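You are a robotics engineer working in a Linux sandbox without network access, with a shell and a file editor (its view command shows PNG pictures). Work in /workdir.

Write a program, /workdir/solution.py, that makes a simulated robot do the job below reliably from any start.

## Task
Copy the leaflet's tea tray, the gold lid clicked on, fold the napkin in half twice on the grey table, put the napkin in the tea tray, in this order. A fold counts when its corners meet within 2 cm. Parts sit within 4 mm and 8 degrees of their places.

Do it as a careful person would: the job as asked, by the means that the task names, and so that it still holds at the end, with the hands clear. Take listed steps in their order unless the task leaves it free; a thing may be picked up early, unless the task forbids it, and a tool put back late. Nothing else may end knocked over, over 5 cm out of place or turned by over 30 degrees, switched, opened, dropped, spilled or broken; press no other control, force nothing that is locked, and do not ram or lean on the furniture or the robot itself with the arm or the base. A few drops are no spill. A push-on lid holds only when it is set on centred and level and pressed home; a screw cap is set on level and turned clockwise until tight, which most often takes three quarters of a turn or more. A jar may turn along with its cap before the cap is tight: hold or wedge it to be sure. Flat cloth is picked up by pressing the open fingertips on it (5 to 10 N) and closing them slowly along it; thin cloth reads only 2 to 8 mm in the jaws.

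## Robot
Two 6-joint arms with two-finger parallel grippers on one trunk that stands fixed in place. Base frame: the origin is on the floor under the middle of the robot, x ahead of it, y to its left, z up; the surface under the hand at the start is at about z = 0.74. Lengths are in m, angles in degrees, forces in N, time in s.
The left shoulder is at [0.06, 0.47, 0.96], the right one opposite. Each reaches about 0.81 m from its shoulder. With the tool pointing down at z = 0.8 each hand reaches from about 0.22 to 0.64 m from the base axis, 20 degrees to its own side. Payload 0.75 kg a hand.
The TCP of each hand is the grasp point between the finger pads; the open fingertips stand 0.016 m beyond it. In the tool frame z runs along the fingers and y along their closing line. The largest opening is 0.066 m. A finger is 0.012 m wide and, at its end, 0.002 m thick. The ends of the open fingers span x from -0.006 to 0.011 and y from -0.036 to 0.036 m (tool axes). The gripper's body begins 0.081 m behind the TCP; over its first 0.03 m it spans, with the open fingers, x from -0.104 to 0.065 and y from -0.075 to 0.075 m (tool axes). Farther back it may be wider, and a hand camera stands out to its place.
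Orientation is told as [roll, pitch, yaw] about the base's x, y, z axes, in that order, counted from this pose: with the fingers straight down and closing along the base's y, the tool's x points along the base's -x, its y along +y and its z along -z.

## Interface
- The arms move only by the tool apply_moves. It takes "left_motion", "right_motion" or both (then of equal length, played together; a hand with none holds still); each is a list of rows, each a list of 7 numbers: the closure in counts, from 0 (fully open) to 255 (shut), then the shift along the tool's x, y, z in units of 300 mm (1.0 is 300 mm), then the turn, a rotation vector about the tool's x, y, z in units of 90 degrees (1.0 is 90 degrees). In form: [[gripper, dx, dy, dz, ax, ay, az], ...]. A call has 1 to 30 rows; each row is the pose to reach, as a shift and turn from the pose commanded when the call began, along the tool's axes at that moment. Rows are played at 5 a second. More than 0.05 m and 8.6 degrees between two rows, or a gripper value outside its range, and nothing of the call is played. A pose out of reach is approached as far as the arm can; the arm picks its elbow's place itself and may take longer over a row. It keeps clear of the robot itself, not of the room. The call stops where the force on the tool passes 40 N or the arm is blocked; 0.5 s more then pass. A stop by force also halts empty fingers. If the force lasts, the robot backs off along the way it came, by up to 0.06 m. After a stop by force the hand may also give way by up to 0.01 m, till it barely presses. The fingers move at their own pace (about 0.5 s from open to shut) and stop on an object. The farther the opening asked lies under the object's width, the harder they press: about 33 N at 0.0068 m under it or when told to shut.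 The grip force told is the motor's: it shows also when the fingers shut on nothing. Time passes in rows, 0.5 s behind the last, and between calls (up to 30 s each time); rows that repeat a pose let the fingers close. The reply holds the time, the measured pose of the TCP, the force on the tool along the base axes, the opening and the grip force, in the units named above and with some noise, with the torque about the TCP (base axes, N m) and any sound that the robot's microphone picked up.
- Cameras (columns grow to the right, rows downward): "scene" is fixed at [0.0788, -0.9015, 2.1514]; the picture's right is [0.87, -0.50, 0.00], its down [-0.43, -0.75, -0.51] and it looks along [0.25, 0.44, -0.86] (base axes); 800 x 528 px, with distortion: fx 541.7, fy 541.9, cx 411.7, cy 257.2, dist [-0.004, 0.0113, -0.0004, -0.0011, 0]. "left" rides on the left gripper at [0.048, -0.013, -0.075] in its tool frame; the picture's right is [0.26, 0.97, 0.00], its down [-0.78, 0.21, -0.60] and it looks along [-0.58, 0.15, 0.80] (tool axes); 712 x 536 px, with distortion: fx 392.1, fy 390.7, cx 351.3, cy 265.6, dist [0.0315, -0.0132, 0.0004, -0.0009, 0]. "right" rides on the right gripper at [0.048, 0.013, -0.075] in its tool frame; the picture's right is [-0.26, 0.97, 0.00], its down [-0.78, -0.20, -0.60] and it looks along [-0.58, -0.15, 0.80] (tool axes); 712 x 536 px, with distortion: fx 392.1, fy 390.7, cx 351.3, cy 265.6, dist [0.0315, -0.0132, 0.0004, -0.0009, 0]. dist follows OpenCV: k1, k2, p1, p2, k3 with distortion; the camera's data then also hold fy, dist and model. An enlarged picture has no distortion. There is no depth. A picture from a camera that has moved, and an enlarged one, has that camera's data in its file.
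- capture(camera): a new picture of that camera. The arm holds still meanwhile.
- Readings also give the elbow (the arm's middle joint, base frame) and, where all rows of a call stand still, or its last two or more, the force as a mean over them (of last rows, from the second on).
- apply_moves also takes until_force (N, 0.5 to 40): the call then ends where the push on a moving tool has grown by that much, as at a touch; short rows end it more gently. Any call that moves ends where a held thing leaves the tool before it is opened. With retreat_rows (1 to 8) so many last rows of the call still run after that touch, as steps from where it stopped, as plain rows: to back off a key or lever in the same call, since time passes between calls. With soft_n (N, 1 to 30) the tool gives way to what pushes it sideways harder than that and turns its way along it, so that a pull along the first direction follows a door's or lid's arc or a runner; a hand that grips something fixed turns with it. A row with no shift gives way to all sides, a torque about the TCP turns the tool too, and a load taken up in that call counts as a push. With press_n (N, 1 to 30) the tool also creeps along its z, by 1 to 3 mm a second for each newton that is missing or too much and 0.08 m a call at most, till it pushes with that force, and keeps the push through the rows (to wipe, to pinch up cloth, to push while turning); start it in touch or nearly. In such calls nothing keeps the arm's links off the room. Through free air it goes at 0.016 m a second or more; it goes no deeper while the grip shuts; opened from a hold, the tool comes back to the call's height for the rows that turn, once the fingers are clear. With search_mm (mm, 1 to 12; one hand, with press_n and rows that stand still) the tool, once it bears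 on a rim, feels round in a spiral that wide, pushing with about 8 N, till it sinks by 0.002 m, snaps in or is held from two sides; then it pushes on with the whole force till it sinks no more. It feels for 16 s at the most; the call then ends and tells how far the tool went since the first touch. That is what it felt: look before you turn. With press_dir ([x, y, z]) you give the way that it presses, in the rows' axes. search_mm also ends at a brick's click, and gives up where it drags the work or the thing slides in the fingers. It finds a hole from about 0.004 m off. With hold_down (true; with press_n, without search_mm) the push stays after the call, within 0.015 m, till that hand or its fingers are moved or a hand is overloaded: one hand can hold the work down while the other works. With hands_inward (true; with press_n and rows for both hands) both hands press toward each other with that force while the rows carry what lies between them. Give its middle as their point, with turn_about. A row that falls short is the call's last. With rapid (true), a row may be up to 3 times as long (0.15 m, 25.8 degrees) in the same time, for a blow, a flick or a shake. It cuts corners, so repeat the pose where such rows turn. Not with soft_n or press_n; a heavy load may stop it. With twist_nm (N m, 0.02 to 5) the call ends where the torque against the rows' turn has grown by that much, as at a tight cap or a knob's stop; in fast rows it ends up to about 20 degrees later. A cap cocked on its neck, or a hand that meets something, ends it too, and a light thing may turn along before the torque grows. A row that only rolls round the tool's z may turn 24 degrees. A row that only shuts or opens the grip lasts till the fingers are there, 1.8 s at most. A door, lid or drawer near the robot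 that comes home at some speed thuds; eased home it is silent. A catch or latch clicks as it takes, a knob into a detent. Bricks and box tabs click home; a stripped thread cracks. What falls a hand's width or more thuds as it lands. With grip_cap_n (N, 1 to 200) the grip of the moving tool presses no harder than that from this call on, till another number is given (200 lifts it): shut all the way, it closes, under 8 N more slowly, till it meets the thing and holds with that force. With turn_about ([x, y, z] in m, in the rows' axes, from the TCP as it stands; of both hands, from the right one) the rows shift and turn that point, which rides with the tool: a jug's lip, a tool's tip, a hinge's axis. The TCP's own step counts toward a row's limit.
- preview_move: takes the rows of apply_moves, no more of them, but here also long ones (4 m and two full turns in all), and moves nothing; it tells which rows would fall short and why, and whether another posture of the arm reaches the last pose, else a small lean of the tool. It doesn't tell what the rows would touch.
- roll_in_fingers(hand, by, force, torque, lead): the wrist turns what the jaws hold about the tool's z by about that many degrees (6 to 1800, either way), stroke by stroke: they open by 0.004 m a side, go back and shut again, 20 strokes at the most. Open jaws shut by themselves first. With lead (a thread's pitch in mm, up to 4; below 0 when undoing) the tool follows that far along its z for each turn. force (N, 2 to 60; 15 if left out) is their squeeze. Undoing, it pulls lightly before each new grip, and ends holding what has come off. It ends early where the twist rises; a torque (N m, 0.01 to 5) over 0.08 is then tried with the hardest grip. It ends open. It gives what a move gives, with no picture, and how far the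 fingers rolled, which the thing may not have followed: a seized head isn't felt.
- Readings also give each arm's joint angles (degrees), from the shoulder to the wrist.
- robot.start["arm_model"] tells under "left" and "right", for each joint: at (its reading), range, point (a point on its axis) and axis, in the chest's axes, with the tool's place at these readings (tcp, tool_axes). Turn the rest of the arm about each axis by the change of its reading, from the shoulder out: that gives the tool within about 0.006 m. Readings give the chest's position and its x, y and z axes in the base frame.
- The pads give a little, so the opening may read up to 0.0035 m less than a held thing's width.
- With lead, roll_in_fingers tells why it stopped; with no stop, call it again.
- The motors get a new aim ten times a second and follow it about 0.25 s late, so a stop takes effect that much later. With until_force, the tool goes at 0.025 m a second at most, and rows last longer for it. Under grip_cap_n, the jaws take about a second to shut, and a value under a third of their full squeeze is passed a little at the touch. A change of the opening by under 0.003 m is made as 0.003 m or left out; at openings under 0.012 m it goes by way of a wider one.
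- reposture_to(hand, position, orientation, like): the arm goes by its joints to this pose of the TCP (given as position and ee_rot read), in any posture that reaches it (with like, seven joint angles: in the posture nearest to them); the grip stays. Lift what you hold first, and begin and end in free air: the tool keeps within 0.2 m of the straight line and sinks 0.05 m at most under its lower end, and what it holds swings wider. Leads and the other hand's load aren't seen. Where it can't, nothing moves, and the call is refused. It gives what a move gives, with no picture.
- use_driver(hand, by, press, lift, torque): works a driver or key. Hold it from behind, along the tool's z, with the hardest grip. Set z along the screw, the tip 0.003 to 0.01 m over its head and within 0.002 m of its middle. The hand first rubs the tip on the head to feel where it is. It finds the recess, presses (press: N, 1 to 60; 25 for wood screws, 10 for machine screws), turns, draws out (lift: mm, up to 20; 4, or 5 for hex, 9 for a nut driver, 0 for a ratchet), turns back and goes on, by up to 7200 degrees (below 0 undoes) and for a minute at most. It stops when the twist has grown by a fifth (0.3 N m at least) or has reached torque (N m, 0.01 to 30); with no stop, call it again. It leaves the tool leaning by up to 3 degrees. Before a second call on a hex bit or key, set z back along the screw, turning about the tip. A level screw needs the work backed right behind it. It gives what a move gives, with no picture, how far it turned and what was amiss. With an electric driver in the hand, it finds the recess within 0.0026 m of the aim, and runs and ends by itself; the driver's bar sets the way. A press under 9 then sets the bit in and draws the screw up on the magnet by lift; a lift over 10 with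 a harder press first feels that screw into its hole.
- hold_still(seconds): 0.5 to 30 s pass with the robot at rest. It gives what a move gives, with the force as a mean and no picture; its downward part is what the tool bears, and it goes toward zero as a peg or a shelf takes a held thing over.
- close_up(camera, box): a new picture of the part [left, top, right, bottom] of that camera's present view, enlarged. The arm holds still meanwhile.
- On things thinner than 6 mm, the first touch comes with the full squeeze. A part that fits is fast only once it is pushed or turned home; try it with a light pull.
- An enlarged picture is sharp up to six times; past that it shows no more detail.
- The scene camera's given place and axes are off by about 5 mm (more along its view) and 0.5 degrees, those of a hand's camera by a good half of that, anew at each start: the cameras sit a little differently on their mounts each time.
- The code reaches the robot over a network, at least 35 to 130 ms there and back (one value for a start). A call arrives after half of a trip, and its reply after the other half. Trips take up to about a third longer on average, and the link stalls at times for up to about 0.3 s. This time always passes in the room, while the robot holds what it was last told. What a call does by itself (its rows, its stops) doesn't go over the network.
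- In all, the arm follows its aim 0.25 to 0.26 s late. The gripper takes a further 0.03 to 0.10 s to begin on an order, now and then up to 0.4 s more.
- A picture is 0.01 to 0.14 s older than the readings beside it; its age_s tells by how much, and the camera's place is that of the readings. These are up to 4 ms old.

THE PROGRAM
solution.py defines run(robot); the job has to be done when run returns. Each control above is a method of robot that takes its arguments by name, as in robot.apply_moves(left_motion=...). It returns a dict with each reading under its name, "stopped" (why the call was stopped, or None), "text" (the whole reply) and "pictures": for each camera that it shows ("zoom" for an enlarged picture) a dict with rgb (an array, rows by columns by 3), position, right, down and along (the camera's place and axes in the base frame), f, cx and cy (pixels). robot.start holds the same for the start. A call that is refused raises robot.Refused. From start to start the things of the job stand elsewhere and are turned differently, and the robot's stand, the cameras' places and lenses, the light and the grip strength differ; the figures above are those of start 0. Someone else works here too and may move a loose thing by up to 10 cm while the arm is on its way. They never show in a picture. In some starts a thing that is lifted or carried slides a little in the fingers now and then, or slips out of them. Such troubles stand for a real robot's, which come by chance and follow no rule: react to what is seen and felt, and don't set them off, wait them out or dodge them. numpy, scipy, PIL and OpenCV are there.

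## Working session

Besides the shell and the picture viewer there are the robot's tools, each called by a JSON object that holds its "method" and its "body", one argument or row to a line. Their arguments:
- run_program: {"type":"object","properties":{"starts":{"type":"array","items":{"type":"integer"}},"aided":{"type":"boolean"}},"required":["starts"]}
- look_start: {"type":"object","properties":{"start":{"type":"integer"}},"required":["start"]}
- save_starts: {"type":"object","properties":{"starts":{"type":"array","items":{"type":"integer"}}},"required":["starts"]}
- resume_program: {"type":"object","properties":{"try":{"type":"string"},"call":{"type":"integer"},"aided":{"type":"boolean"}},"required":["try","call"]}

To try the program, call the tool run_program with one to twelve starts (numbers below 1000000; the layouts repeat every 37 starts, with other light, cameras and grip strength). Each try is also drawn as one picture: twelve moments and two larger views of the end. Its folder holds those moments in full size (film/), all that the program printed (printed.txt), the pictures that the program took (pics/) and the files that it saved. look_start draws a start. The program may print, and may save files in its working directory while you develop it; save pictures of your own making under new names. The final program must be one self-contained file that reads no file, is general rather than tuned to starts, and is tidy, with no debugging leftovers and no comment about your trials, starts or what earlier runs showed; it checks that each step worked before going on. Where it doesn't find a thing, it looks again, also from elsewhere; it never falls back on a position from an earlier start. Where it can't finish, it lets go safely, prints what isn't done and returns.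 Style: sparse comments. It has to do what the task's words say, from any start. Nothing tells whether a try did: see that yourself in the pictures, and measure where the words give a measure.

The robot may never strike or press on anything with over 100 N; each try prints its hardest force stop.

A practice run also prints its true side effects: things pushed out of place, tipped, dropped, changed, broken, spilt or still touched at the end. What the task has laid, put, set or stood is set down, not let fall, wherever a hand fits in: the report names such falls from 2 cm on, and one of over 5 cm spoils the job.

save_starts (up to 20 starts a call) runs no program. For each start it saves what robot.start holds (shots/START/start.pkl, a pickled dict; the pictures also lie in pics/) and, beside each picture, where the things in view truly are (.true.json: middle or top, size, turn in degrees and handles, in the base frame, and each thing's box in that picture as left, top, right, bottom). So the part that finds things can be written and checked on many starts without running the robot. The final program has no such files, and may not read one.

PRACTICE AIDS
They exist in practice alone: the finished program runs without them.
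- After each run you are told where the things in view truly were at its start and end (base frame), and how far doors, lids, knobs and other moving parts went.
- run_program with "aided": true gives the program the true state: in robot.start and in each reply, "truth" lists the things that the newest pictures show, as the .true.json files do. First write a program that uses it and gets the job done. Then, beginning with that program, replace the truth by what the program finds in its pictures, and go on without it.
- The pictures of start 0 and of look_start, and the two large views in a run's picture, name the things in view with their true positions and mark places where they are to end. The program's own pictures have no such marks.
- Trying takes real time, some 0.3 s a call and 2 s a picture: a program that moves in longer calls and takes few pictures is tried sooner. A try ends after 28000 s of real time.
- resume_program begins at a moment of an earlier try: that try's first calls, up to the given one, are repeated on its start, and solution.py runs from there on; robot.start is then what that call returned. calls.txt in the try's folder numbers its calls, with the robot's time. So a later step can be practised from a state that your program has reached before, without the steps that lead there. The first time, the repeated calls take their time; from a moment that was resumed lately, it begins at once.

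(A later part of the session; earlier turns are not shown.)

```bash
cd /workdir && cat src/b_see.py; cat dev/rec.py dev/mk.sh dev/g.sh; cat dev/t_tray.py
```

```text
class Kind:
    """A round part. In mm: its profile (radius, height), its rings (radius, height, dip toward the eye) and the height
    of the fingertips on it. Then the limits of its top's looks, as View.looks gives them."""

    def __init__(self, name, profile, rings, grasp, looks):
        self.name, self.looks = name, np.array(looks)
        self.radii, self.heights = np.array(profile).T / 1000
        self.rings = np.array(rings) / 1000
        self.height, self.radius = self.heights[-1], self.radii.max()
        self.grasp = grasp / 1000
        self.width = 2 * self.radius_at(self.grasp + np.arange(0, 0.012, 0.001)).max()

    def radius_at(self, heights):
        return np.interp(heights, self.heights, self.radii)

    def depth(self, place, axis, points):
        """How deep points lie in the part; below 0 outside it."""
        offsets = points - place
        z = offsets @ axis
        r = np.sqrt(np.maximum((offsets ** 2).sum(-1) - z ** 2, 0))
        return np.minimum(self.radius_at(z) - r, np.minimum(z, self.height - z))

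    def hides(self, place, axis, points, eye, margin):
        rays = unit(eye - points)
        nearest = ((place + axis * self.height / 2 - points) * rays).sum(-1)
        steps = np.clip(nearest[:, None] + np.linspace(-0.045, 0.045, 46), 0.001, norm(eye - points)[:, None])
        return self.depth(place, axis, points[:, None] + steps[..., None] * rays[:, None]).max(1) > -margin

    def edges(self, place, axes, eye):
        axis = axes[:, 2]
        height = (eye - place) @ axis
        out = eye - place - height * axis
        u = unit(out)
        v = np.cross(axis, u)
        a = np.linspace(0, 2 * np.pi, 48, endpoint=False)[:, None]
        points = [r * (np.cos(a) * u + np.sin(a) * v) + (z - sag * np.cos(a)) * axis for r, z, sag in self.rings]
        tangents = [np.cos(a) * v - np.sin(a) * u] * len(points)
        z = np.arange(0.003, self.height - 0.003, 0.0002)
        r, slope = self.radius_at(z), (self.radius_at(z + 0.002) - self.radius_at(z - 0.002)) / 0.004
        cosine = np.clip((r + slope * (height - z)) / (norm(out) + 1e-9), -1, 1)
        run = np.cumsum(np.hypot(r * np.gradient(np.arccos(cosine)), 0.0002 * norm(unit(eye - place) @ axes[:, :2]))) // 0.003
        keep = (np.diff(run, prepend=0) > 0) & (abs(cosine) < 1) & (abs(slope) < 0.42)
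        z, r, slope, cosine = (x[keep, None] for x in (z, r, slope, cosine))
        for side in (1, -1):
            outward = cosine * u + side * np.sqrt(1 - cosine ** 2) * v
            points.append(r * outward + z * axis)
            tangents.append(axis + slope * outward)
        points, tangents = place + np.vstack(points), np.vstack(tangents)
        seen = ~self.hides(place, axis, points, eye, -0.0007)
        return points[seen], tangents[seen]


CUP = Kind("cup", [(20, 0), (21, 1), (21.5, 12), (23.3, 20), (26.6, 31), (27, 40), (26.9, 53), (26, 54)],
           [(27, 53.5, 0), (23.8, 53.6, 0.1), (21.1, 0.7, -0.4)],
           34, [(-0.35, 0), (-0.35, -0.06), (-1.3, 0.1), (-2.2, -0.5)])
POT = Kind("honey pot", [(20, 0), (20.9, 1), (21.2, 12), (22.7, 18), (25.8, 32), (25.1, 45), (19.5, 63), (20.7, 74), (20.3, 75)],
           [(20.9, 74.3, 0.1), (17.8, 74.7, 0.6), (20.5, 0.7, -0.4)],
           31, [(0.01, 0.15), (-0.17, -0.01), (-1.2, 0.45), (-2.2, -0.5)])
CADDY = Kind("caddy", [(25, 0), (25, 56), (23.3, 56.1), (23.3, 66), (22.5, 67)],
             [(23, 66, -0.6), (20.4, 67.2, 0.3), (24.9, 56, 0.3), (24.9, 0.4, -0.4)],
             38, [(0.15, 0.4), (-0.45, -0.18), (-1.7, -0.6), (-2.2, 0)])
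GOLD_LID = Kind("gold lid", [(26, 0), (25.9, 15), (25, 16)],
                [(25, 15.8, 0), (25.8, 0.2, 0.2)],
                7.5, [(-0.05, 0.4), (-1.2, -0.2), (-0.6, 0.9), (-0.5, 0.2)])
POT_LID = Kind("pot lid", [(14, 0), (14, 6.9), (22.5, 7), (22.5, 9.5), (7.1, 12.5), (7.5, 19), (7.9, 26), (5, 29)],
               [(22.8, 8.4, 0.5)],
               16, [(-0.1, 0.12), (-0.1, 0.09), (0.14, 0.9), (-0.55, 0.15)])
STRAINER = Kind("strainer", [(16.5, 0), (22.5, 25.9), (28.5, 26), (28.5, 29)],
                [(28.4, 28.9, 0), (21.6, 29, 0), (16, 0.3, -0.3)],
                21, [(-0.04, 0.12), (-0.045, 0.09), (-0.85, 0.2), (-1.15, 0.05)])
PARTS = [CUP, CUP, STRAINER, POT, CADDY, POT_LID, GOLD_LID]

TABLE_Z, TRAY_HEIGHT, SOCKET_DEPTH = 0.74, 0.018, 0.012
TRAY_TINT = np.array([0.7, 0.6, -0.5])
TRAY_HALF = np.array([0.16, 0.15])
BASIN = np.array([[-0.153, -0.143], [0.066, 0.143]])
SOCKETS = np.array([[0.113, 0.105, 0.0225], [0.113, 0.035, 0.0225], [0.113, -0.035, 0.0225], [0.113, -0.105, 0.026]])


def box_corners(low, high):
    return np.array([[low[0], low[1]], [high[0], low[1]], [high[0], high[1]], [low[0], high[1]]])


def tray_edges(place, axes, eye):
    """The tray's outline, basin and sockets, each running with the bright wood on its left."""
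    eye = axes.T @ (eye - place)
    points, tangents = [], []
    for corners, outer in ((box_corners(-TRAY_HALF, TRAY_HALF), True), (box_corners(*BASIN)[::-1], False)):
        for a, b in zip(corners, np.roll(corners, -1, 0)):
            side_shows = outer and cross(b - a, eye[:2] - a) < 0
            line = a + np.linspace(0.02, 0.98, 56)[:, None] * (b - a)
            points.append(np.c_[line, np.full(56, 0 if side_shows else TRAY_HEIGHT)])
            tangents.append(np.tile(at(unit(b - a), 0), (56, 1)))
    a = np.linspace(0, 2 * np.pi, 40, endpoint=False)
    for x, y, r in SOCKETS:
        points.append(np.c_[x + r * np.cos(a), y + r * np.sin(a), 0 * a + TRAY_HEIGHT])
        tangents.append(np.c_[np.sin(a), -np.cos(a), 0 * a])
    return place + np.vstack(points) @ axes.T, np.vstack(tangents) @ axes.T


def finger_edges(opening):
    """The fingers' outline in the tool frame, running with the finger on its right."""
    tip_back, tip_front = np.array([-1.23, -0.1, 15]), np.array([8.55, -0.1, 15])
    lines = [(tip_back, tip_front, 8, 0.15, 0.85), ([8.55, 2.27, 15], [15.73, 17.03, -20], 20, 0.04, 0.75),
             ([-17.39, 4.37, -30], tip_back, 24, 0, 0.96)]
    points, tangents = [], []
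    for side in (1, -1):
        for a, b, count, begin, end in lines:
            a, b = ((np.array(p) / 1000 + [0, opening / 2, 0]) * [1, side, 1] for p in (a, b))
            points.append(a + np.linspace(begin, end, count)[:, None] * (b - a))
            tangents.append(np.tile(unit(b - a) * side, (count, 1)))
    return np.vstack(points), np.vstack(tangents)


class Fit:
    """Where a model's edges lie in a picture, and what share of them was found there."""

    def __init__(self, place, axes, share=0.0, count=0, in_view=0.0):
        self.place, self.axes, self.share, self.count, self.in_view = place, axes, share, count, in_view
        self.axis = axes[:, 2]


class View:
    """A picture of a hand's camera, without its distortion, placed by the arm's calibration."""

    FINGER = np.array([[-1.2, -0.1, 15], [8.6, -0.1, 15], [8.6, 2.3, 15], [14.5, 14.5, -14], [21, 29, -40], [5, 45, -60],
                       [-28.2, 7.4, -60]]) / 1000

    def __init__(self, picture, arm):
        self.arm, self.joints, self.opening = arm, arm.joints(), arm.read("opening")
        self.f, self.centre = picture["f"], np.array([picture["cx"], picture["cy"]])
        lens = np.array([[self.f, 0, picture["cx"]], [0, self.f, picture["cy"]], [0, 0, 1]])
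        given = lens * [[1, 1, 1], [1, picture.get("fy", self.f) / self.f, 1], [1, 1, 1]]
        size = picture["rgb"].shape[1::-1]
        maps = cv2.initUndistortRectifyMap(given, np.array(picture.get("dist", [0] * 5), float), None, lens, size, cv2.CV_32FC1)
        rgb = cv2.remap(picture["rgb"], *maps, cv2.INTER_CUBIC, borderMode=cv2.BORDER_REPLICATE)
        self.rgb = cv2.GaussianBlur(rgb.astype(np.float32), (0, 0), 0.8)
        self.update()

    def update(self):
        self.tool = forward(self.arm.side, self.joints + self.arm.bias)
        self.eye, self.axes = compose(self.tool, self.arm.camera)
        hidden = np.zeros(self.rgb.shape[:2], np.uint8)
        for side in (1, -1):
            corners = (self.FINGER + [0, self.opening / 2, 0]) * [1, side, 1]
            cv2.fillPoly(hidden, [np.round(self.project(self.tool[0] + corners @ self.tool[1].T)).astype(np.int32)], 1)
        self.clear = cv2.dilate(hidden, np.ones((9, 9), np.uint8)) == 0
        self.clear[:3] = self.clear[-3:] = self.clear[:, :3] = self.clear[:, -3:] = False

    def project(self, points):
        local = (points - self.eye) @ self.axes
        return np.clip(local[..., :2] / np.maximum(local[..., 2:], 0.003) * self.f + self.centre, -9000, 9000)

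    def sample(self, pixels):
        flat = pixels.reshape(len(pixels), -1, 2).astype(np.float32)
        return cv2.remap(self.rgb, flat, None, cv2.INTER_LINEAR, borderMode=cv2.BORDER_REPLICATE).reshape(*pixels.shape[:-1], 3)

    def shows(self, pixels):
        spots = np.clip(np.round(pixels).astype(int), 0, np.array(self.clear.shape[::-1]) - 1)
        return self.clear[spots[..., 1], spots[..., 0]]

    def unhidden(self, points, things, margin=0.002):
        seen = self.shows(self.project(points))
        for thing in things:
            if seen.any():
                seen[seen] = ~thing.kind.hides(thing.place, thing.axis, points[seen], self.eye, margin)
        return seen

    def steps_across(self, pixels, normals, reach, tint):
        """Edge strength (0 to 1) at half-pixel steps along the normals, and each peak's exact offset."""
        offsets = np.arange(-2 * reach - 3, 2 * reach + 4) / 2
        spots = pixels[:, None] + offsets[:, None] * normals[:, None]
        along = normals[:, None, ::-1] * [1, -1]
        before, after = self.sample(spots - 1.5 * along), self.sample(spots + 1.5 * along)
        colours = (before + after + self.sample(spots)) / 3
        change = colours[:, 4:] - colours[:, :-4]
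        size = norm(change) if tint is None else np.maximum(change @ tint, 0)
        left, middle, right = size[:, :-2], size[:, 1:-1], size[:, 2:]
        peak = (middle >= left) & (middle > right) & self.shows(spots[:, 3:-3])
        contrast = np.maximum(middle - 0.8 * norm(after - before)[:, 3:-3], 0) / (colours[:, 3:-3].mean(2) + 60)
        exact = offsets[3:-3] + 0.25 * (left - right) / np.minimum(left - 2 * middle + right, -1e-6)
        return peak * contrast ** 2 / (contrast ** 2 + 0.045 ** 2), exact

    def fit(self, edges, place, axes, spread, things=(), tint=None, pivot=0.0):
        """Lays a model's edges on the picture's: a random search within the spread (3 shifts, 3 turns), then least squares."""
        spread, change = np.array(spread, float), np.zeros(6)
        middle = place + pivot * axes[:, 2]
        draws = np.random.default_rng(0).normal(size=(2500, 6)) * spread
        draws[0] = 0
        for scale in (1, 0.5, 0.25, 0.1, 0, 0, 0, 0):
            rotation = turn(change[3:])
            fit = Fit(middle + change[:3] + rotation @ (place - middle), rotation @ axes)
            points, tangents = edges(fit.place, fit.axes, self.eye)
            seen = self.unhidden(points, things)
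            if seen.sum() < 12:
                return fit
            points, tangents = points[seen], tangents[seen]
            pixels = self.project(points)
            normals = unit(self.project(points + 1e-4 * tangents) - pixels)[:, ::-1] * [1, -1]
            moves = [*np.eye(3), *(np.cross(e, points - middle - change[:3]) for e in np.eye(3))]
            slopes = np.array([((self.project(points + 1e-5 * m) - pixels) * normals).sum(1) for m in moves]).T / 1e-5
            if scale:
                shifts = (scale * draws @ slopes.T).astype(np.float32)
                reach = int(min(2.5 * shifts.std(0).max(), 90)) + 3
                strength = self.steps_across(pixels, normals, reach, tint)[0]
                slack = max(0.22 * shifts.std(), 0.7)
                soft = strength.copy()
                for k in range(1, int(4 * slack) + 1):
                    near = strength * np.exp(-(k / 2 / slack) ** 2 / 2)
                    soft[:, k:] = np.maximum(soft[:, k:], near[:, :-k])
                    soft[:, :-k] = np.maximum(soft[:, :-k], near[:, k:])
                soft[:, [0, -1]] = 0
                scores = soft[np.arange(len(points)), np.clip(np.round(2 * (shifts + reach)).astype(int), 0, 4 * reach)].mean(1)
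                change += scale * draws[np.argmax(scores - 0.006 * (((change + scale * draws) / (spread + 1e-9)) ** 2).sum(1))]
            else:
                strength, exact = self.steps_across(pixels, normals, 3, tint)
                best = np.arange(len(points)), np.argmax(strength * np.exp(-(np.arange(-6, 7) / 5) ** 2), 1)
                strength, misses = strength[best], np.clip(exact[best], -4, 4)
                weights = 0.5 * strength / (1 + (misses / 0.8) ** 2)
                prior = np.diag(1 / (spread + 1e-6) ** 2)
                change += np.linalg.solve(slopes.T * weights @ slopes + prior, slopes.T @ (weights * misses) - prior @ change)
        fit.share, fit.count, fit.in_view = np.mean(strength * np.exp(-(misses / 1.5) ** 2)), len(points), seen.mean()
        return fit

    def fit_part(self, kind, place, axis, spread, things=()):
        return self.fit(kind.edges, place, axes_about(axis), spread, things, pivot=kind.rings[0][1])

    def fit_tray(self, place, axes, spread, things=()):
        return self.fit(tray_edges, place, axes, spread, things, TRAY_TINT)

    def fit_camera(self):
        """The camera's pose in the tool frame, from where the open fingers lie in the picture."""
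        points, tangents = finger_edges(self.opening)
        self.clear[3:-3, 3:-3] = True
        fit = self.fit(lambda place, axes, eye: (place + points @ axes.T, tangents @ axes.T), *self.tool,
                       [0.003] * 3 + [0.004] * 3, tint=np.full(3, 0.6), pivot=-0.075)
        return relative((fit.place, fit.axes), (self.eye, self.axes)), fit.share

    def from_above(self, z, low, high, cell):
        """The picture laid on a level plane: the plane's points, their colours and which of them show."""
        x, y = np.meshgrid(np.arange(low[0], high[0], cell), np.arange(low[1], high[1], cell))
        points = np.dstack([x, y, np.full_like(x, z)])
        pixels = self.project(points)
        return points, self.sample(pixels), self.shows(pixels)

    def likely_places(self, outlines, z, low, high, cell, blur, count):
        """Where on a level plane the picture's edges best follow one of the outlines (points and tangents about 0)."""
        border = max(abs(points).max() for points, _ in outlines) + cell
        points, colours, shown = self.from_above(z, np.subtract(low, border), np.add(high, border), cell)
        gy, gx = np.gradient(np.log(colours + 40), axis=(0, 1))
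        energy = (gx ** 2 + gy ** 2).sum(2) + 0.025 ** 2
        fields = [cv2.GaussianBlur(f / energy * shown, (0, 0), blur / cell) for f in ((gy ** 2 - gx ** 2).sum(2), -2 * (gx * gy).sum(2))]
        half, scores = int(border / cell) + 1, []
        for outline, tangents in outlines:
            columns, rows = (np.round(outline[:, :2] / cell).astype(int) + half).T
            angles, score = 2 * np.arctan2(tangents[:, 1], tangents[:, 0]), 0
            for field, weights in zip(fields, (np.cos(angles), np.sin(angles))):
                kernel = np.zeros((2 * half + 1, 2 * half + 1), np.float32)
                np.add.at(kernel, (rows, columns), weights / len(outline))
                score = score + cv2.filter2D(field.astype(np.float32), -1, kernel, borderType=cv2.BORDER_CONSTANT)
            scores.append(score * np.all((points[..., :2] >= low) & (points[..., :2] <= high), 2))
        best = np.max(scores, 0)
        peaks = np.argwhere((best > 0.08) & (best >= cv2.dilate(best, np.ones((13, 13), np.uint8))))
        peaks = sorted(map(tuple, peaks), key=lambda peak: -best[peak])[:count]
        return [(points[peak], np.argmax([score[peak] for score in scores])) for peak in peaks]

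    def likely_parts(self, kind, low, high, count):
        a = np.linspace(0, 2 * np.pi, 120, endpoint=False)
        radius, height, _ = kind.rings[0]
        rings = [(np.c_[np.cos(a), np.sin(a)] * radius * scale, np.c_[-np.sin(a), np.cos(a)]) for scale in (0.88, 0.94, 1, 1.06)]
        return [p - height * UP for p, _ in self.likely_places(rings, TABLE_Z + height, low, high, 0.0015, 0.001, count)]

    def note_grey(self):
        """Keeps the table's colour, as this camera shows it."""
        _, colours, shown = self.from_above(TABLE_Z, (0.31, -0.42), (0.66, 0.52), 0.004)
        colours = colours[shown & (np.ptp(colours, axis=2) < 0.3 * colours.max(2)) & (colours.min(2) > 60)]
        if len(colours) > 900:
            self.arm.greys.append(np.median(colours, 0))
            self.arm.grey = np.median(self.arm.greys, 0)

    def colours_on(self, fit, radii, height):
        a, r = (g.ravel()[:, None] for g in np.meshgrid(np.linspace(0, 6.1, 30), radii))
        pixels = self.project(fit.place + r * (np.cos(a) * fit.axes[:, 0] + np.sin(a) * fit.axes[:, 1]) + height * fit.axis)
        pixels = pixels[self.shows(pixels)]
        return self.sample(pixels) if len(pixels) else np.zeros((1, 3))

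    def looks(self, kind, fit):
        """The top's log red/green, blue/green and brightness against the table, and its darkest tenth against its rim."""
        radius, height, _ = kind.rings[0]
        top, rim = self.colours_on(fit, radius * np.linspace(0.15, 0.7, 5), height), self.colours_on(fit, [radius - 0.0014], height)
        red, green, blue = np.log((np.median(top, 0) + 5) / (self.arm.grey + 5))
        return np.array([red - green, blue - green, green, np.log((np.percentile(top.mean(1), 10) + 5) / (np.median(rim.mean(1)) + 5))])

    def resembles(self, kind, fit):
        looks = self.looks(kind, fit)
        return bool(np.all((looks > kind.looks[:, 0]) & (looks < kind.looks[:, 1])))

    def find_parts(self, kinds, low, high, doubt, things=()):
        """The upright parts within an area, best first; doubt is how far the camera's tilt may be off."""
        found = []
        for kind in kinds:
            for place in self.likely_parts(kind, low, high, 3 + int(9 * norm(np.subtract(high, low)))):
                if self.resembles_roughly(kind, place):
                    depth = 0.003 + 0.7 * doubt * norm(place - self.eye)
                    fit = self.fit_part(kind, place, UP, [0.004, 0.004, depth, doubt, doubt, 0], things)
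                    fit.kind, fit.score = kind, fit.share + 0.0008 * fit.count - 0.02 * ((fit.place[2] - TABLE_Z) / depth) ** 2
                    if fit.share > 0.48 and fit.score > 0.55 and fit.in_view > 0.55 and self.resembles(kind, fit):
                        found.append(fit)
        kept = []
        for fit in sorted(found, key=lambda fit: -fit.score):
            top = fit.place + fit.kind.rings[0][1] * fit.axis
            if all(norm(np.cross(unit(top - self.eye), other.place + other.kind.rings[0][1] * other.axis - self.eye)) > 0.025 for other in kept):
                kept.append(fit)
        return kept

    def resembles_roughly(self, kind, place):
        looks = self.looks(kind, Fit(place, np.eye(3)))[:2]
        return np.all((looks > kind.looks[:2, 0] - 0.1) & (looks < kind.looks[:2, 1] + 0.1))

    def find_tray(self, doubt):
        yaws = np.radians(np.arange(-24, 25, 6))
        outlines = [tray_edges(np.zeros(3), about_z(yaw), UP) for yaw in yaws]
        spread = [0.008, 0.008, 0.3 * doubt, doubt, doubt, 0.04]
        fits = [self.fit_tray(at(place, TABLE_Z), about_z(yaws[i]), spread)
                for place, i in self.likely_places(outlines, TABLE_Z + TRAY_HEIGHT, (0.3, -0.7), (0.7, 0), 0.003, 0.005, 5)]
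        return max(fits, key=lambda fit: (fit.share - 0.4) * fit.count, default=None)


class Thing:
    """A part or the tray at one resting place, with every look that the hands have had at it there."""

    def __init__(self, kind, z=TABLE_Z):
        self.kind, self.z, self.looks = kind, z, []
        self.mark = np.array([0, 0, kind.rings[0][1] if kind else TRAY_HEIGHT])
        self.place, self.axes, self.axis = np.zeros(3), np.eye(3), UP

    def seen(self, view, fit):
        self.looks.append((view.arm, view.joints, relative(view.tool, (fit.place + fit.axes @ self.mark, fit.axes))))
        self.place, self.axes, self.axis = fit.place, fit.axes, fit.axis

    def last_seen(self):
        """Its pose by the last look alone: right for that hand, near where it looked from."""
        arm, joints, local = self.looks[-1]
        place, axes = compose(forward(arm.side, joints + arm.bias), local)
        return place - (axes @ self.mark if self.kind is None else self.mark), axes


def calibrate(arms, things):
    """Finds the joints' offsets with which all looks at each thing agree and put it level at its known height."""
    things = [thing for thing in things if thing.looks]
    for sweep in range(4):
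        size = 12 + 3 * len(things)
        normal, pull = np.diag([1 / BIAS_SPREAD ** 2] * 12 + [1e-3] * (size - 12)), np.zeros(size)
        pull[:12] = -np.concatenate([arm.bias for arm in arms]) / BIAS_SPREAD ** 2
        for k, thing in enumerate(things):
            yaw = np.arctan2(thing.axes[1, 0], thing.axes[0, 0])
            for arm, joints, local in thing.looks:
                tool = forward(arm.side, joints + arm.bias)
                (place, axes), (eye, _) = compose(tool, local), compose(tool, arm.camera)
                points, pivots = joint_axes(arm.side, joints + arm.bias)
                slopes, first = np.zeros((6, size)), 6 * arms.index(arm)
                slopes[:, first:first + 6] = np.c_[np.cross(pivots, place - points), pivots].T
                slopes[[0, 1, 5], 12 + 3 * k + np.arange(3)] = -1
                miss = np.r_[place - at(thing.place, thing.z + thing.mark[2]), turn_vector(axes @ about_z(-yaw))]
                distance, ray = norm(place - eye), unit(place - eye)
                across = 0.001 + 0.005 * distance
                weights = np.zeros((6, 6))
                weights[:3, :3] = np.linalg.inv(across ** 2 * np.eye(3) + np.outer(ray, ray) * (0.05 * distance ** 2) ** 2 * bool(thing.kind))
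                weights[3:, 3:] = np.eye(3) / 0.007 ** 2 * (thing.kind is None)
                weights /= 1 + (miss @ weights @ miss / 12 if sweep else 0)
                normal += slopes.T @ weights @ slopes
                pull -= slopes.T @ weights @ miss
        change = np.linalg.solve(normal, pull)
        for i, arm in enumerate(arms):
            arm.bias = arm.bias + change[6 * i:6 * i + 6]
        for thing, (x, y, yaw) in zip(things, change[12:].reshape(-1, 3)):
            thing.place, thing.axis = at(thing.place[:2] + [x, y], thing.z), UP
            thing.axes = about_z(np.arctan2(thing.axes[1, 0], thing.axes[0, 0]) + yaw)


import pickle, traceback
def LOG(*a): print(*a)
class Recorder:
    def __init__(s,robot):
        s.r=robot; s.start=robot.start; s.Refused=robot.Refused; s.last=dict(robot.start); s.log=[]; s.truth=robot.start.get('truth'); s.n=0; s.bench=None
        s.add('start',{},robot.start)
    def add(s,name,kw,r):
        d=dict(r); d['pictures']={c:dict(p,rgb=cv2.imencode('.png',p['rgb'])[1].tobytes()) for c,p in (r.get('pictures') or {}).items()}
        if s.bench: d['arms']={a.side:(a.bias.copy(),a.camera,a.grey,a.held and (a.held.kind.name,a.held.local)) for a in s.bench.arms}
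        d['n']=s.n
        s.log.append((name,kw,d,{k:v for k,v in s.last.items() if k not in('pictures','text','truth','arm_model')}))
    def __getattr__(s,name):
        def f(**kw):
            s.n+=1
            r=getattr(s.r,name)(**kw); s.add(name,kw,r)
            if 'left_position' in r: s.last=r
            if r.get('truth'): s.truth=r['truth']
            if r.get('stopped'): LOG('   call',s.n,'STOPPED',r['stopped'])
            for x in r.get('text','').split('\n'):
                if 'out of reach' in x or 'leant' in x: LOG('   call',s.n,'SHORT',x)
            for k in r:
                if 'sound' in k or 'heard' in k: LOG('   call',s.n,k,r[k])
            return r
        return f
    def mark(s,tag,data): s.log.append(('mark',tag,{'data':data},{}))
    def save(s): pickle.dump(s.log,open('log.pkl','wb'))
def run(robot):
    global LOG
    rec=Recorder(robot); out=open('log.txt','w')
    def LOG(*a): print('[%d %.0f]'%(rec.n,rec.last['time']),*a,file=out,flush=True)
    try: main(rec)
    except Exception: LOG(traceback.format_exc()); print(traceback.format_exc()[-600:])
    finally: rec.save()
#!/bin/bash
cd /workdir; cat src/[a-e]_*.py dev/rec.py dev/util.py dev/$1.py > solution.py; python -c "import ast;ast.parse(open('solution.py').read())"
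#!/bin/bash
# g.sh run regex
for d in /workdir/runs/$1_start*; do echo "== ${d##*start} $(grep -h VARIANT $d/log.txt | sed 's/.*VARIANT//')"; grep -E "$2" $d/log.txt | sed -E 's/ open [0-9.]+ top 0\./ ^/; s/^\[[0-9]+ [0-9]+\] +//; s/GAPS //; s/, /,/g; s/\.0\b//g' | cut -c1-${3:-110}; done
def main(robot):
    b=Bench(robot); robot.bench=b
    c=np.array([t for t in robot.truth if t['name']=='napkin'][0]['corners'])[:,:2]
    b.napkin=c if cross(c[1]-c[0],c[2]-c[1])>0 else c[::-1]
    b.begin(robot.start)
    LOG('bias',np.degrees(b.left.bias).round(1),np.degrees(b.right.bias).round(1),[(t.kind.name,t.place.round(3)[:2].tolist(),len(t.looks)) for t in b.loose])
    b.lay_tray()
```

```bash
cd /workdir && grep -hE "2 hang" -A3 runs/025_start{49,86,123,160}/log.txt | cut -c1-260; dev/g.sh 025 "FOLD 2|END|2 laid"; ls runs/025_start49 runs/025_start49/pics | head -70
```

```text
[91 159] 2 hang GAPS [[7, -9, 2], [-12, 15, 1], [19, -41, -1], [0, -17, -2]] open 0.11 top 0.926
[91 159]    [[316, 173, 755], [335, 132, 754], [323, 147, 755], [323, 164, 757]] 0.11 0.926 {}
[91 159]   hang right tips [318.0, 164.0, 921.0] open 0.002 F [-2.1, -8.9, -0.1] roll 23.3
[91 159]   hang left tips [466.0, 164.0, 914.0] open 0.0018 F [0.5, -1.2, 2.3] roll -0.0
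--
[94 164] 2 hang GAPS [[12, -10, -6], [-1, 7, -5], [11, -45, 0], [-2, -28, 1]] open 0.11 top 0.93
[94 164]    [[314, 182, 761], [325, 137, 761], [324, 144, 756], [326, 172, 755]] 0.11 0.93 {}
[94 164]   hang right tips [324.0, 164.0, 915.0] open 0.0027 F [-1.6, -6.6, 0.0] roll 23.3
[94 164]   hang left tips [470.0, 164.0, 914.0] open 0.0017 F [-0.2, -0.2, 1.7] roll 0.1
--
[90 159] 2 hang GAPS [[12, -4, -5], [0, 2, -5], [9, -35, -1], [-3, -29, -1]] open 0.1 top 0.93
[90 159]    [[314, 180, 762], [323, 145, 761], [323, 147, 756], [326, 176, 757]] 0.1 0.93 {}
[90 159]   hang right tips [327.0, 163.0, 915.0] open 0.0027 F [-1.9, -8.6, -1.5] roll 23.5
[90 159]   hang left tips [469.0, 164.0, 914.0] open 0.0018 F [-0.4, -0.6, 2.2] roll 0.0
--
[94 166] 2 hang GAPS [[14, -2, -8], [-1, -1, -5], [24, -46, -7], [9, -45, -4]] open 0.1 top 0.932
[94 166]    [[303, 189, 768], [327, 143, 761], [326, 142, 756], [317, 187, 760]] 0.1 0.932 {}
[94 166]   hang right tips [322.0, 163.0, 915.0] open 0.0022 F [-1.4, -9.9, 0.0] roll 23.4
[94 166]   hang left tips [469.0, 164.0, 914.0] open 0.0018 F [0.2, -0.8, 1.1] roll 0.0
== 12  nin 0.006 centre 0.0 depth 0.014 roll 0 [('right', 'iron', '-0.004', '0.001', '0'), ('right', 'push', '-0.012', '0.008', '0.011')]
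2 laid [[13,1,0],[4,1,-1],[22,-33,0],[13,-33,-1]] ^777
FOLD 2 [[13,0,0],[4,1,-1],[22,-34,0],[13,-33,-1]] ^774
END [[12,0,0],[4,1,-1],[22,-34,0],[14,-33,-1]] ^771
== 123  nin 0.009 centre -0.003 depth 0.014 roll 12 [('right', 'iron', '0.004', '0.001', '0'), ('left', 'iron', '0', '0.001', '0')]
2 laid [[12,-2,0],[-1,1,0],[14,-39,0],[1,-36,0]] ^776
FOLD 2 [[13,-2,0],[-1,1,0],[15,-39,0],[1,-36,0]] ^765
END [[13,-2,0],[-1,1,0],[15,-39,0],[1,-36,0]] ^765
== 160  nin 0.006 centre -0.003 depth 0.02 roll 0 [('right', 'iron', '-0.004', '0.001', '0'), ('left', 'iron', '0', '0.001', '0')]
2 laid [[15,5,0],[0,1,-1],[28,-28,0],[13,-32,-1]] ^792
FOLD 2 [[15,4,0],[-1,1,-1],[29,-29,0],[13,-32,-1]] ^777
END [[29,42,-20],[4,32,0],[40,12,-20],[15,2,0]] ^774
== 197  nin 0.009 centre 0.0 depth 0.014 roll 12 [('right', 'iron', '-0.004', '0.001', '0'), ('right', 'push', '-0.018', '0.006', '0.011'), ('left', 'iron', '0', '0.001', '0')]
2 laid [[14,-4,0],[-2,1,0],[16,-40,0],[0,-35,0]] ^778
FOLD 2 [[14,-4,0],[-2,1,0],[16,-40,0],[0,-35,0]] ^777
END [[14,-4,0],[-3,1,0],[16,-40,0],[-1,-35,0]] ^777
== 234  nin 0.009 centre 0.0 depth 0.02 roll 0 [('right', 'iron', '-0.004', '0.001', '0'), ('left', 'iron', '0', '0.001', '0')]
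2 laid [[16,0,0],[2,1,0],[14,-37,0],[0,-36,0]] ^775
FOLD 2 [[16,0,0],[3,1,0],[14,-38,0],[1,-37,0]] ^767
END [[30,19,0],[12,31,0],[22,-12,0],[4,0,0]] ^776
== 271  nin 0.006 centre 0.003 depth 0.014 roll 12 [('right', 'iron', '0.004', '0.001', '0'), ('right', 'push', '-0.012', '0.008', '0.007')]
2 laid [[11,-1,0],[3,0,-1],[18,-33,0],[10,-32,-1]] ^785
FOLD 2 [[11,-1,0],[3,1,-1],[19,-33,0],[11,-31,-1]] ^783
END [[12,-2,0],[3,1,-1],[20,-34,0],[11,-31,-1]] ^777
== 308  nin 0.006 centre 0.0 depth 0.014 roll 12 [('right', 'iron', '-0.004', '0.001', '0'), ('right', 'push', '-0.012', '0.008', '0.007')]
2 laid [[12,-4,0],[-1,5,-1],[17,-44,0],[4,-35,-1]] ^774
FOLD 2 [[13,-4,0],[-1,5,-1],[18,-44,0],[4,-35,-1]] ^769
END [[21,13,1],[-2,6,0],[30,8,0],[7,1,-1]] ^768
== 345  nin 0.009 centre -0.003 depth 0.014 roll 0 [('right', 'iron', '0.004', '0.001', '0'), ('right', 'push', '-0.012', '0.006', '0.011')]
2 laid [[33,-18,0],[8,1,0],[9,-35,0],[-16,-16,0]] ^775
FOLD 2 [[33,-18,0],[8,1,0],[9,-35,0],[-16,-16,0]] ^765
END [[33,-18,-1],[8,1,0],[9,-34,0],[-16,-15,1]] ^763
== 49  nin 0.006 centre -0.003 depth 0.02 roll 0 [('right', 'iron', '0.004', '0.001', '0'), ('right', 'push', '-0.018', '0.008', '0.007')]
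2 laid [[7,-4,0],[-23,22,1],[39,-31,-1],[9,-5,0]] ^773
FOLD 2 [[6,-5,0],[-23,22,1],[39,-32,-1],[10,-5,0]] ^769
END [[10,-1,0],[-8,-2,1],[29,-1,-1],[11,-2,0]] ^77
== 86  nin 0.009 centre 0.003 depth 0.02 roll 12 [('right', 'iron', '0.004', '0.001', '0'), ('right', 'push', '-0.018', '0.006', '0.011')]
2 laid [[12,1,0],[-2,11,0],[14,-49,0],[0,-39,0]] ^784
FOLD 2 [[11,2,0],[-2,11,0],[14,-49,0],[1,-40,0]] ^776
END [[13,10,-1],[-2,11,1],[19,-2,-3],[4,-1,-1]] ^778
runs/025_start49:
calls.txt
film
film.png
log.pkl
log.txt
pics
printed.txt
solution.py

runs/025_start49/pics:
000_left.json
000_left.png
000_right.json
000_right.png
000_scene.json
000_scene.png
005_right.json
005_right.png
007_right.json
007_right.png
010_right.json
010_right.png
012_left.json
012_left.png
015_left.json
015_left.png
019_left.json
019_left.png
021_left.json
021_left.png
025_right.json
025_right.png
029_left.json
029_left.png
031_left.json
031_left.png
035_right.json
035_right.png
038_left.json
038_left.png
046_right.json
046_right.png
051_right.json
051_right.png
054_right.json
054_right.png
062_right.json
062_right.png
065_right.json
065_right.png
071_right.json
071_right.png
073_right.json
073_right.png
075_right.json
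075_right.png
079_zoom.json
079_zoom.png
082_right.json
082_right.png
085_left.json
085_left.png
088_left.json
088_left.png
090_right.json
090_right.png
102_right.json
102_right.png
108_right.json
```

```bash
cd /workdir && dev/g.sh 025 "1 laid|FOLD 1|pinched GAPS|2 half|2 hang" 90 | grep -v "3 pinched" | awk 'NR<=200'; grep -hE "truth|FOLD 1" -A1 runs/025_start123/log.txt | cut -c1-200
```

```text
== 12  nin 0.006 centre 0.0 depth 0.014 roll 0 [('right', 'iron', '-0.004', '0.001', '0'), ('right', 'push', '-0.012', '0.008', '0.011')]
pinched [[295,-7,0],[299,-7,0],[-5,-344,0],[-1,-344,0]] ^757
1 laid [[3,-8,-1],[8,-9,0],[-6,-343,-1],[-1,-344,0]] ^769
FOLD 1 [[2,-8,-1],[7,-9,0],[-5,-343,-1],[0,-344,0]] ^755
pinched [[5,-5,0],[5,-5,0],[0,-302,0],[0,-302,0]] ^771
2 half [[8,-2,0],[4,-8,0],[-1,-262,0],[-5,-268,0]] ^801
2 hang [[10,-1,-6],[5,4,-12],[15,-35,3],[10,-30,-3]] ^931
== 123  nin 0.009 centre -0.003 depth 0.014 roll 12 [('right', 'iron', '0.004', '0.001', '0'), ('left', 'iron', '0', '0.001', '0')]
pinched [[296,-8,0],[300,-8,0],[-6,-344,0],[-2,-344,0]] ^757
1 laid [[5,-6,0],[4,-6,0],[-6,-344,0],[-7,-344,0]] ^768
FOLD 1 [[4,-7,-1],[4,-7,0],[-8,-344,-1],[-8,-344,0]] ^755
pinched [[2,-3,-1],[2,0,-1],[-1,-306,0],[-1,-303,0]] ^776
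2 half [[6,-1,-1],[1,1,-1],[9,-281,0],[4,-279,0]] ^802
2 hang [[12,-4,-5],[0,2,-5],[9,-35,-1],[-3,-29,-1]] ^93
== 160  nin 0.006 centre -0.003 depth 0.02 roll 0 [('right', 'iron', '-0.004', '0.001', '0'), ('left', 'iron', '0', '0.001', '0')]
pinched [[298,-7,0],[301,-7,0],[-3,-344,0],[0,-344,0]] ^757
1 laid [[2,-8,-1],[3,-8,0],[-8,-344,-1],[-7,-344,0]] ^769
FOLD 1 [[2,-8,-1],[3,-8,0],[-8,-344,-1],[-7,-344,0]] ^755
pinched [[2,-8,-1],[2,-5,0],[1,-308,-1],[1,-305,0]] ^772
2 half [[9,-1,0],[1,-5,0],[3,-273,0],[-5,-277,0]] ^803
2 hang [[14,-2,-8],[-1,-1,-5],[24,-46,-7],[9,-45,-4]] ^932
== 197  nin 0.009 centre 0.0 depth 0.014 roll 12 [('right', 'iron', '-0.004', '0.001', '0'), ('right', 'push', '-0.018', '0.006', '0.011'), ('left', 'iron', '0', '0.001', '0')]
pinched [[299,-5,0],[299,-5,0],[0,-344,0],[0,-344,0]] ^757
1 laid [[8,-8,0],[4,-6,0],[-17,-344,0],[-21,-342,0]] ^768
FOLD 1 [[8,-8,0],[4,-6,0],[-16,-344,0],[-20,-342,0]] ^755
pinched [[8,-5,0],[2,-1,0],[-9,-305,0],[-15,-301,0]] ^775
2 half [[10,-3,0],[3,-2,0],[-3,-280,0],[-10,-279,0]] ^8
2 hang [[14,-11,-1],[-2,5,-4],[10,-39,0],[-6,-23,-3]] ^929
== 234  nin 0.009 centre 0.0 depth 0.02 roll 0 [('right', 'iron', '-0.004', '0.001', '0'), ('left', 'iron', '0', '0.001', '0')]
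pinched [[300,-5,0],[300,-4,0],[1,-344,0],[1,-343,0]] ^757
1 laid [[5,-9,-1],[7,-9,-1],[-5,-344,0],[-3,-344,0]] ^768
FOLD 1 [[3,-10,-1],[7,-10,-1],[-5,-344,0],[-1,-344,0]] ^756
pinched [[5,-7,0],[5,-6,0],[-2,-304,0],[-2,-303,0]] ^765
2 half [[9,-2,0],[5,-7,0],[0,-277,0],[-4,-282,0]] ^802
2 hang [[18,-14,-5],[0,2,-7],[11,-36,0],[-7,-20,-2]] ^929
== 271  nin 0.006 centre 0.003 depth 0.014 roll 12 [('right', 'iron', '0.004', '0.001', '0'), ('right', 'push', '-0.012', '0.008', '0.007')]
pinched [[296,-9,0],[300,-9,0],[-6,-344,0],[-2,-344,0]] ^757
1 laid [[4,-7,0],[6,-8,0],[-11,-343,0],[-9,-344,0]] ^768
FOLD 1 [[5,-7,0],[6,-7,0],[-9,-344,0],[-8,-344,0]] ^755
pinched [[3,-8,0],[4,-3,0],[-8,-311,0],[-7,-306,0]] ^774
2 half [[7,-2,0],[4,-2,0],[-3,-277,0],[-6,-277,0]] ^801
2 hang [[16,-23,-4],[1,2,-6],[15,-49,-4],[0,-24,-6]] ^93
== 308  nin 0.006 centre 0.0 depth 0.014 roll 12 [('right', 'iron', '-0.004', '0.001', '0'), ('right', 'push', '-0.012', '0.008', '0.007')]
pinched [[298,-8,0],[301,-8,0],[-5,-344,0],[-2,-344,0]] ^757
1 laid [[5,-9,0],[7,-8,0],[-12,-344,0],[-10,-343,0]] ^769
FOLD 1 [[5,-9,0],[6,-8,0],[-12,-344,0],[-11,-343,0]] ^755
pinched [[3,-10,-1],[4,-6,0],[-8,-306,-1],[-7,-302,0]] ^773
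2 half [[2,-10,-1],[3,-5,0],[-10,-288,-1],[-9,-283,0]] ^8
2 hang [[14,-5,3],[-3,7,0],[15,-33,-3],[-2,-21,-6]] ^927
== 345  nin 0.009 centre -0.003 depth 0.014 roll 0 [('right', 'iron', '0.004', '0.001', '0'), ('right', 'push', '-0.012', '0.006', '0.011')]
pinched [[294,-7,0],[301,-7,0],[-6,-344,0],[1,-344,0]] ^757
1 laid [[20,-28,0],[5,-7,0],[-15,-344,0],[-30,-323,0]] ^769
FOLD 1 [[20,-26,0],[5,-7,0],[-15,-343,0],[-30,-324,0]] ^755
pinched [[18,-25,0],[3,-4,0],[-11,-304,0],[-26,-283,0]] ^768
2 half [[24,-20,0],[6,-15,-1],[-7,-266,1],[-25,-261,0]] ^799
2 hang [[37,-22,9],[4,-1,-17],[10,-28,10],[-23,-7,-16]] ^928
== 49  nin 0.006 centre -0.003 depth 0.02 roll 0 [('right', 'iron', '0.004', '0.001', '0'), ('right', 'push', '-0.018', '0.008', '0.007')]
pinched [[298,-8,0],[299,-8,0],[-3,-344,0],[-2,-344,0]] ^76
1 laid [[5,-10,0],[4,-9,0],[-11,-344,0],[-12,-343,0]] ^769
FOLD 1 [[5,-10,0],[4,-9,0],[-11,-344,0],[-12,-343,0]] ^755
pinched [[0,-12,0],[3,-7,0],[-9,-310,0],[-6,-305,0]] ^763
2 half [[0,-12,-1],[2,-7,0],[-12,-290,-1],[-10,-285,0]] ^8
2 hang [[7,-9,2],[-12,15,1],[19,-41,-1],[0,-17,-2]] ^926
== 86  nin 0.009 centre 0.003 depth 0.02 roll 12 [('right', 'iron', '0.004', '0.001', '0'), ('right', 'push', '-0.018', '0.006', '0.011')]
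pinched [[300,-5,0],[299,-5,0],[1,-344,0],[0,-344,0]] ^757
1 laid [[4,-7,-1],[5,-8,0],[-9,-343,-1],[-8,-344,0]] ^768
FOLD 1 [[4,-7,-1],[5,-8,0],[-9,-343,-1],[-8,-344,0]] ^755
pinched [[1,-9,-1],[1,-2,0],[-7,-306,-1],[-7,-299,0]] ^775
2 half [[6,-3,0],[1,-2,0],[2,-283,0],[-3,-282,0]] ^801
2 hang [[12,-10,-6],[-1,7,-5],[11,-45,0],[-2,-28,1]] ^93
[27 47] truth [[283, 267, 741], [283, -77, 741], [624, -84, 741], [625, 260, 741]] 1.0 0.742 {}
[28 50]   view right (0.25, 45, np.float64(0.042827729861491616))
--
[65 118] FOLD 1 GAPS [[4, -7, -1], [4, -7, 0], [-8, -344, -1], [-8, -344, 0]] open 0.52 top 0.755
[65 118]    [[325, 254, 742], [317, -90, 741], [321, -97, 741], [329, 247, 741]] 0.52 0.755 {}
```

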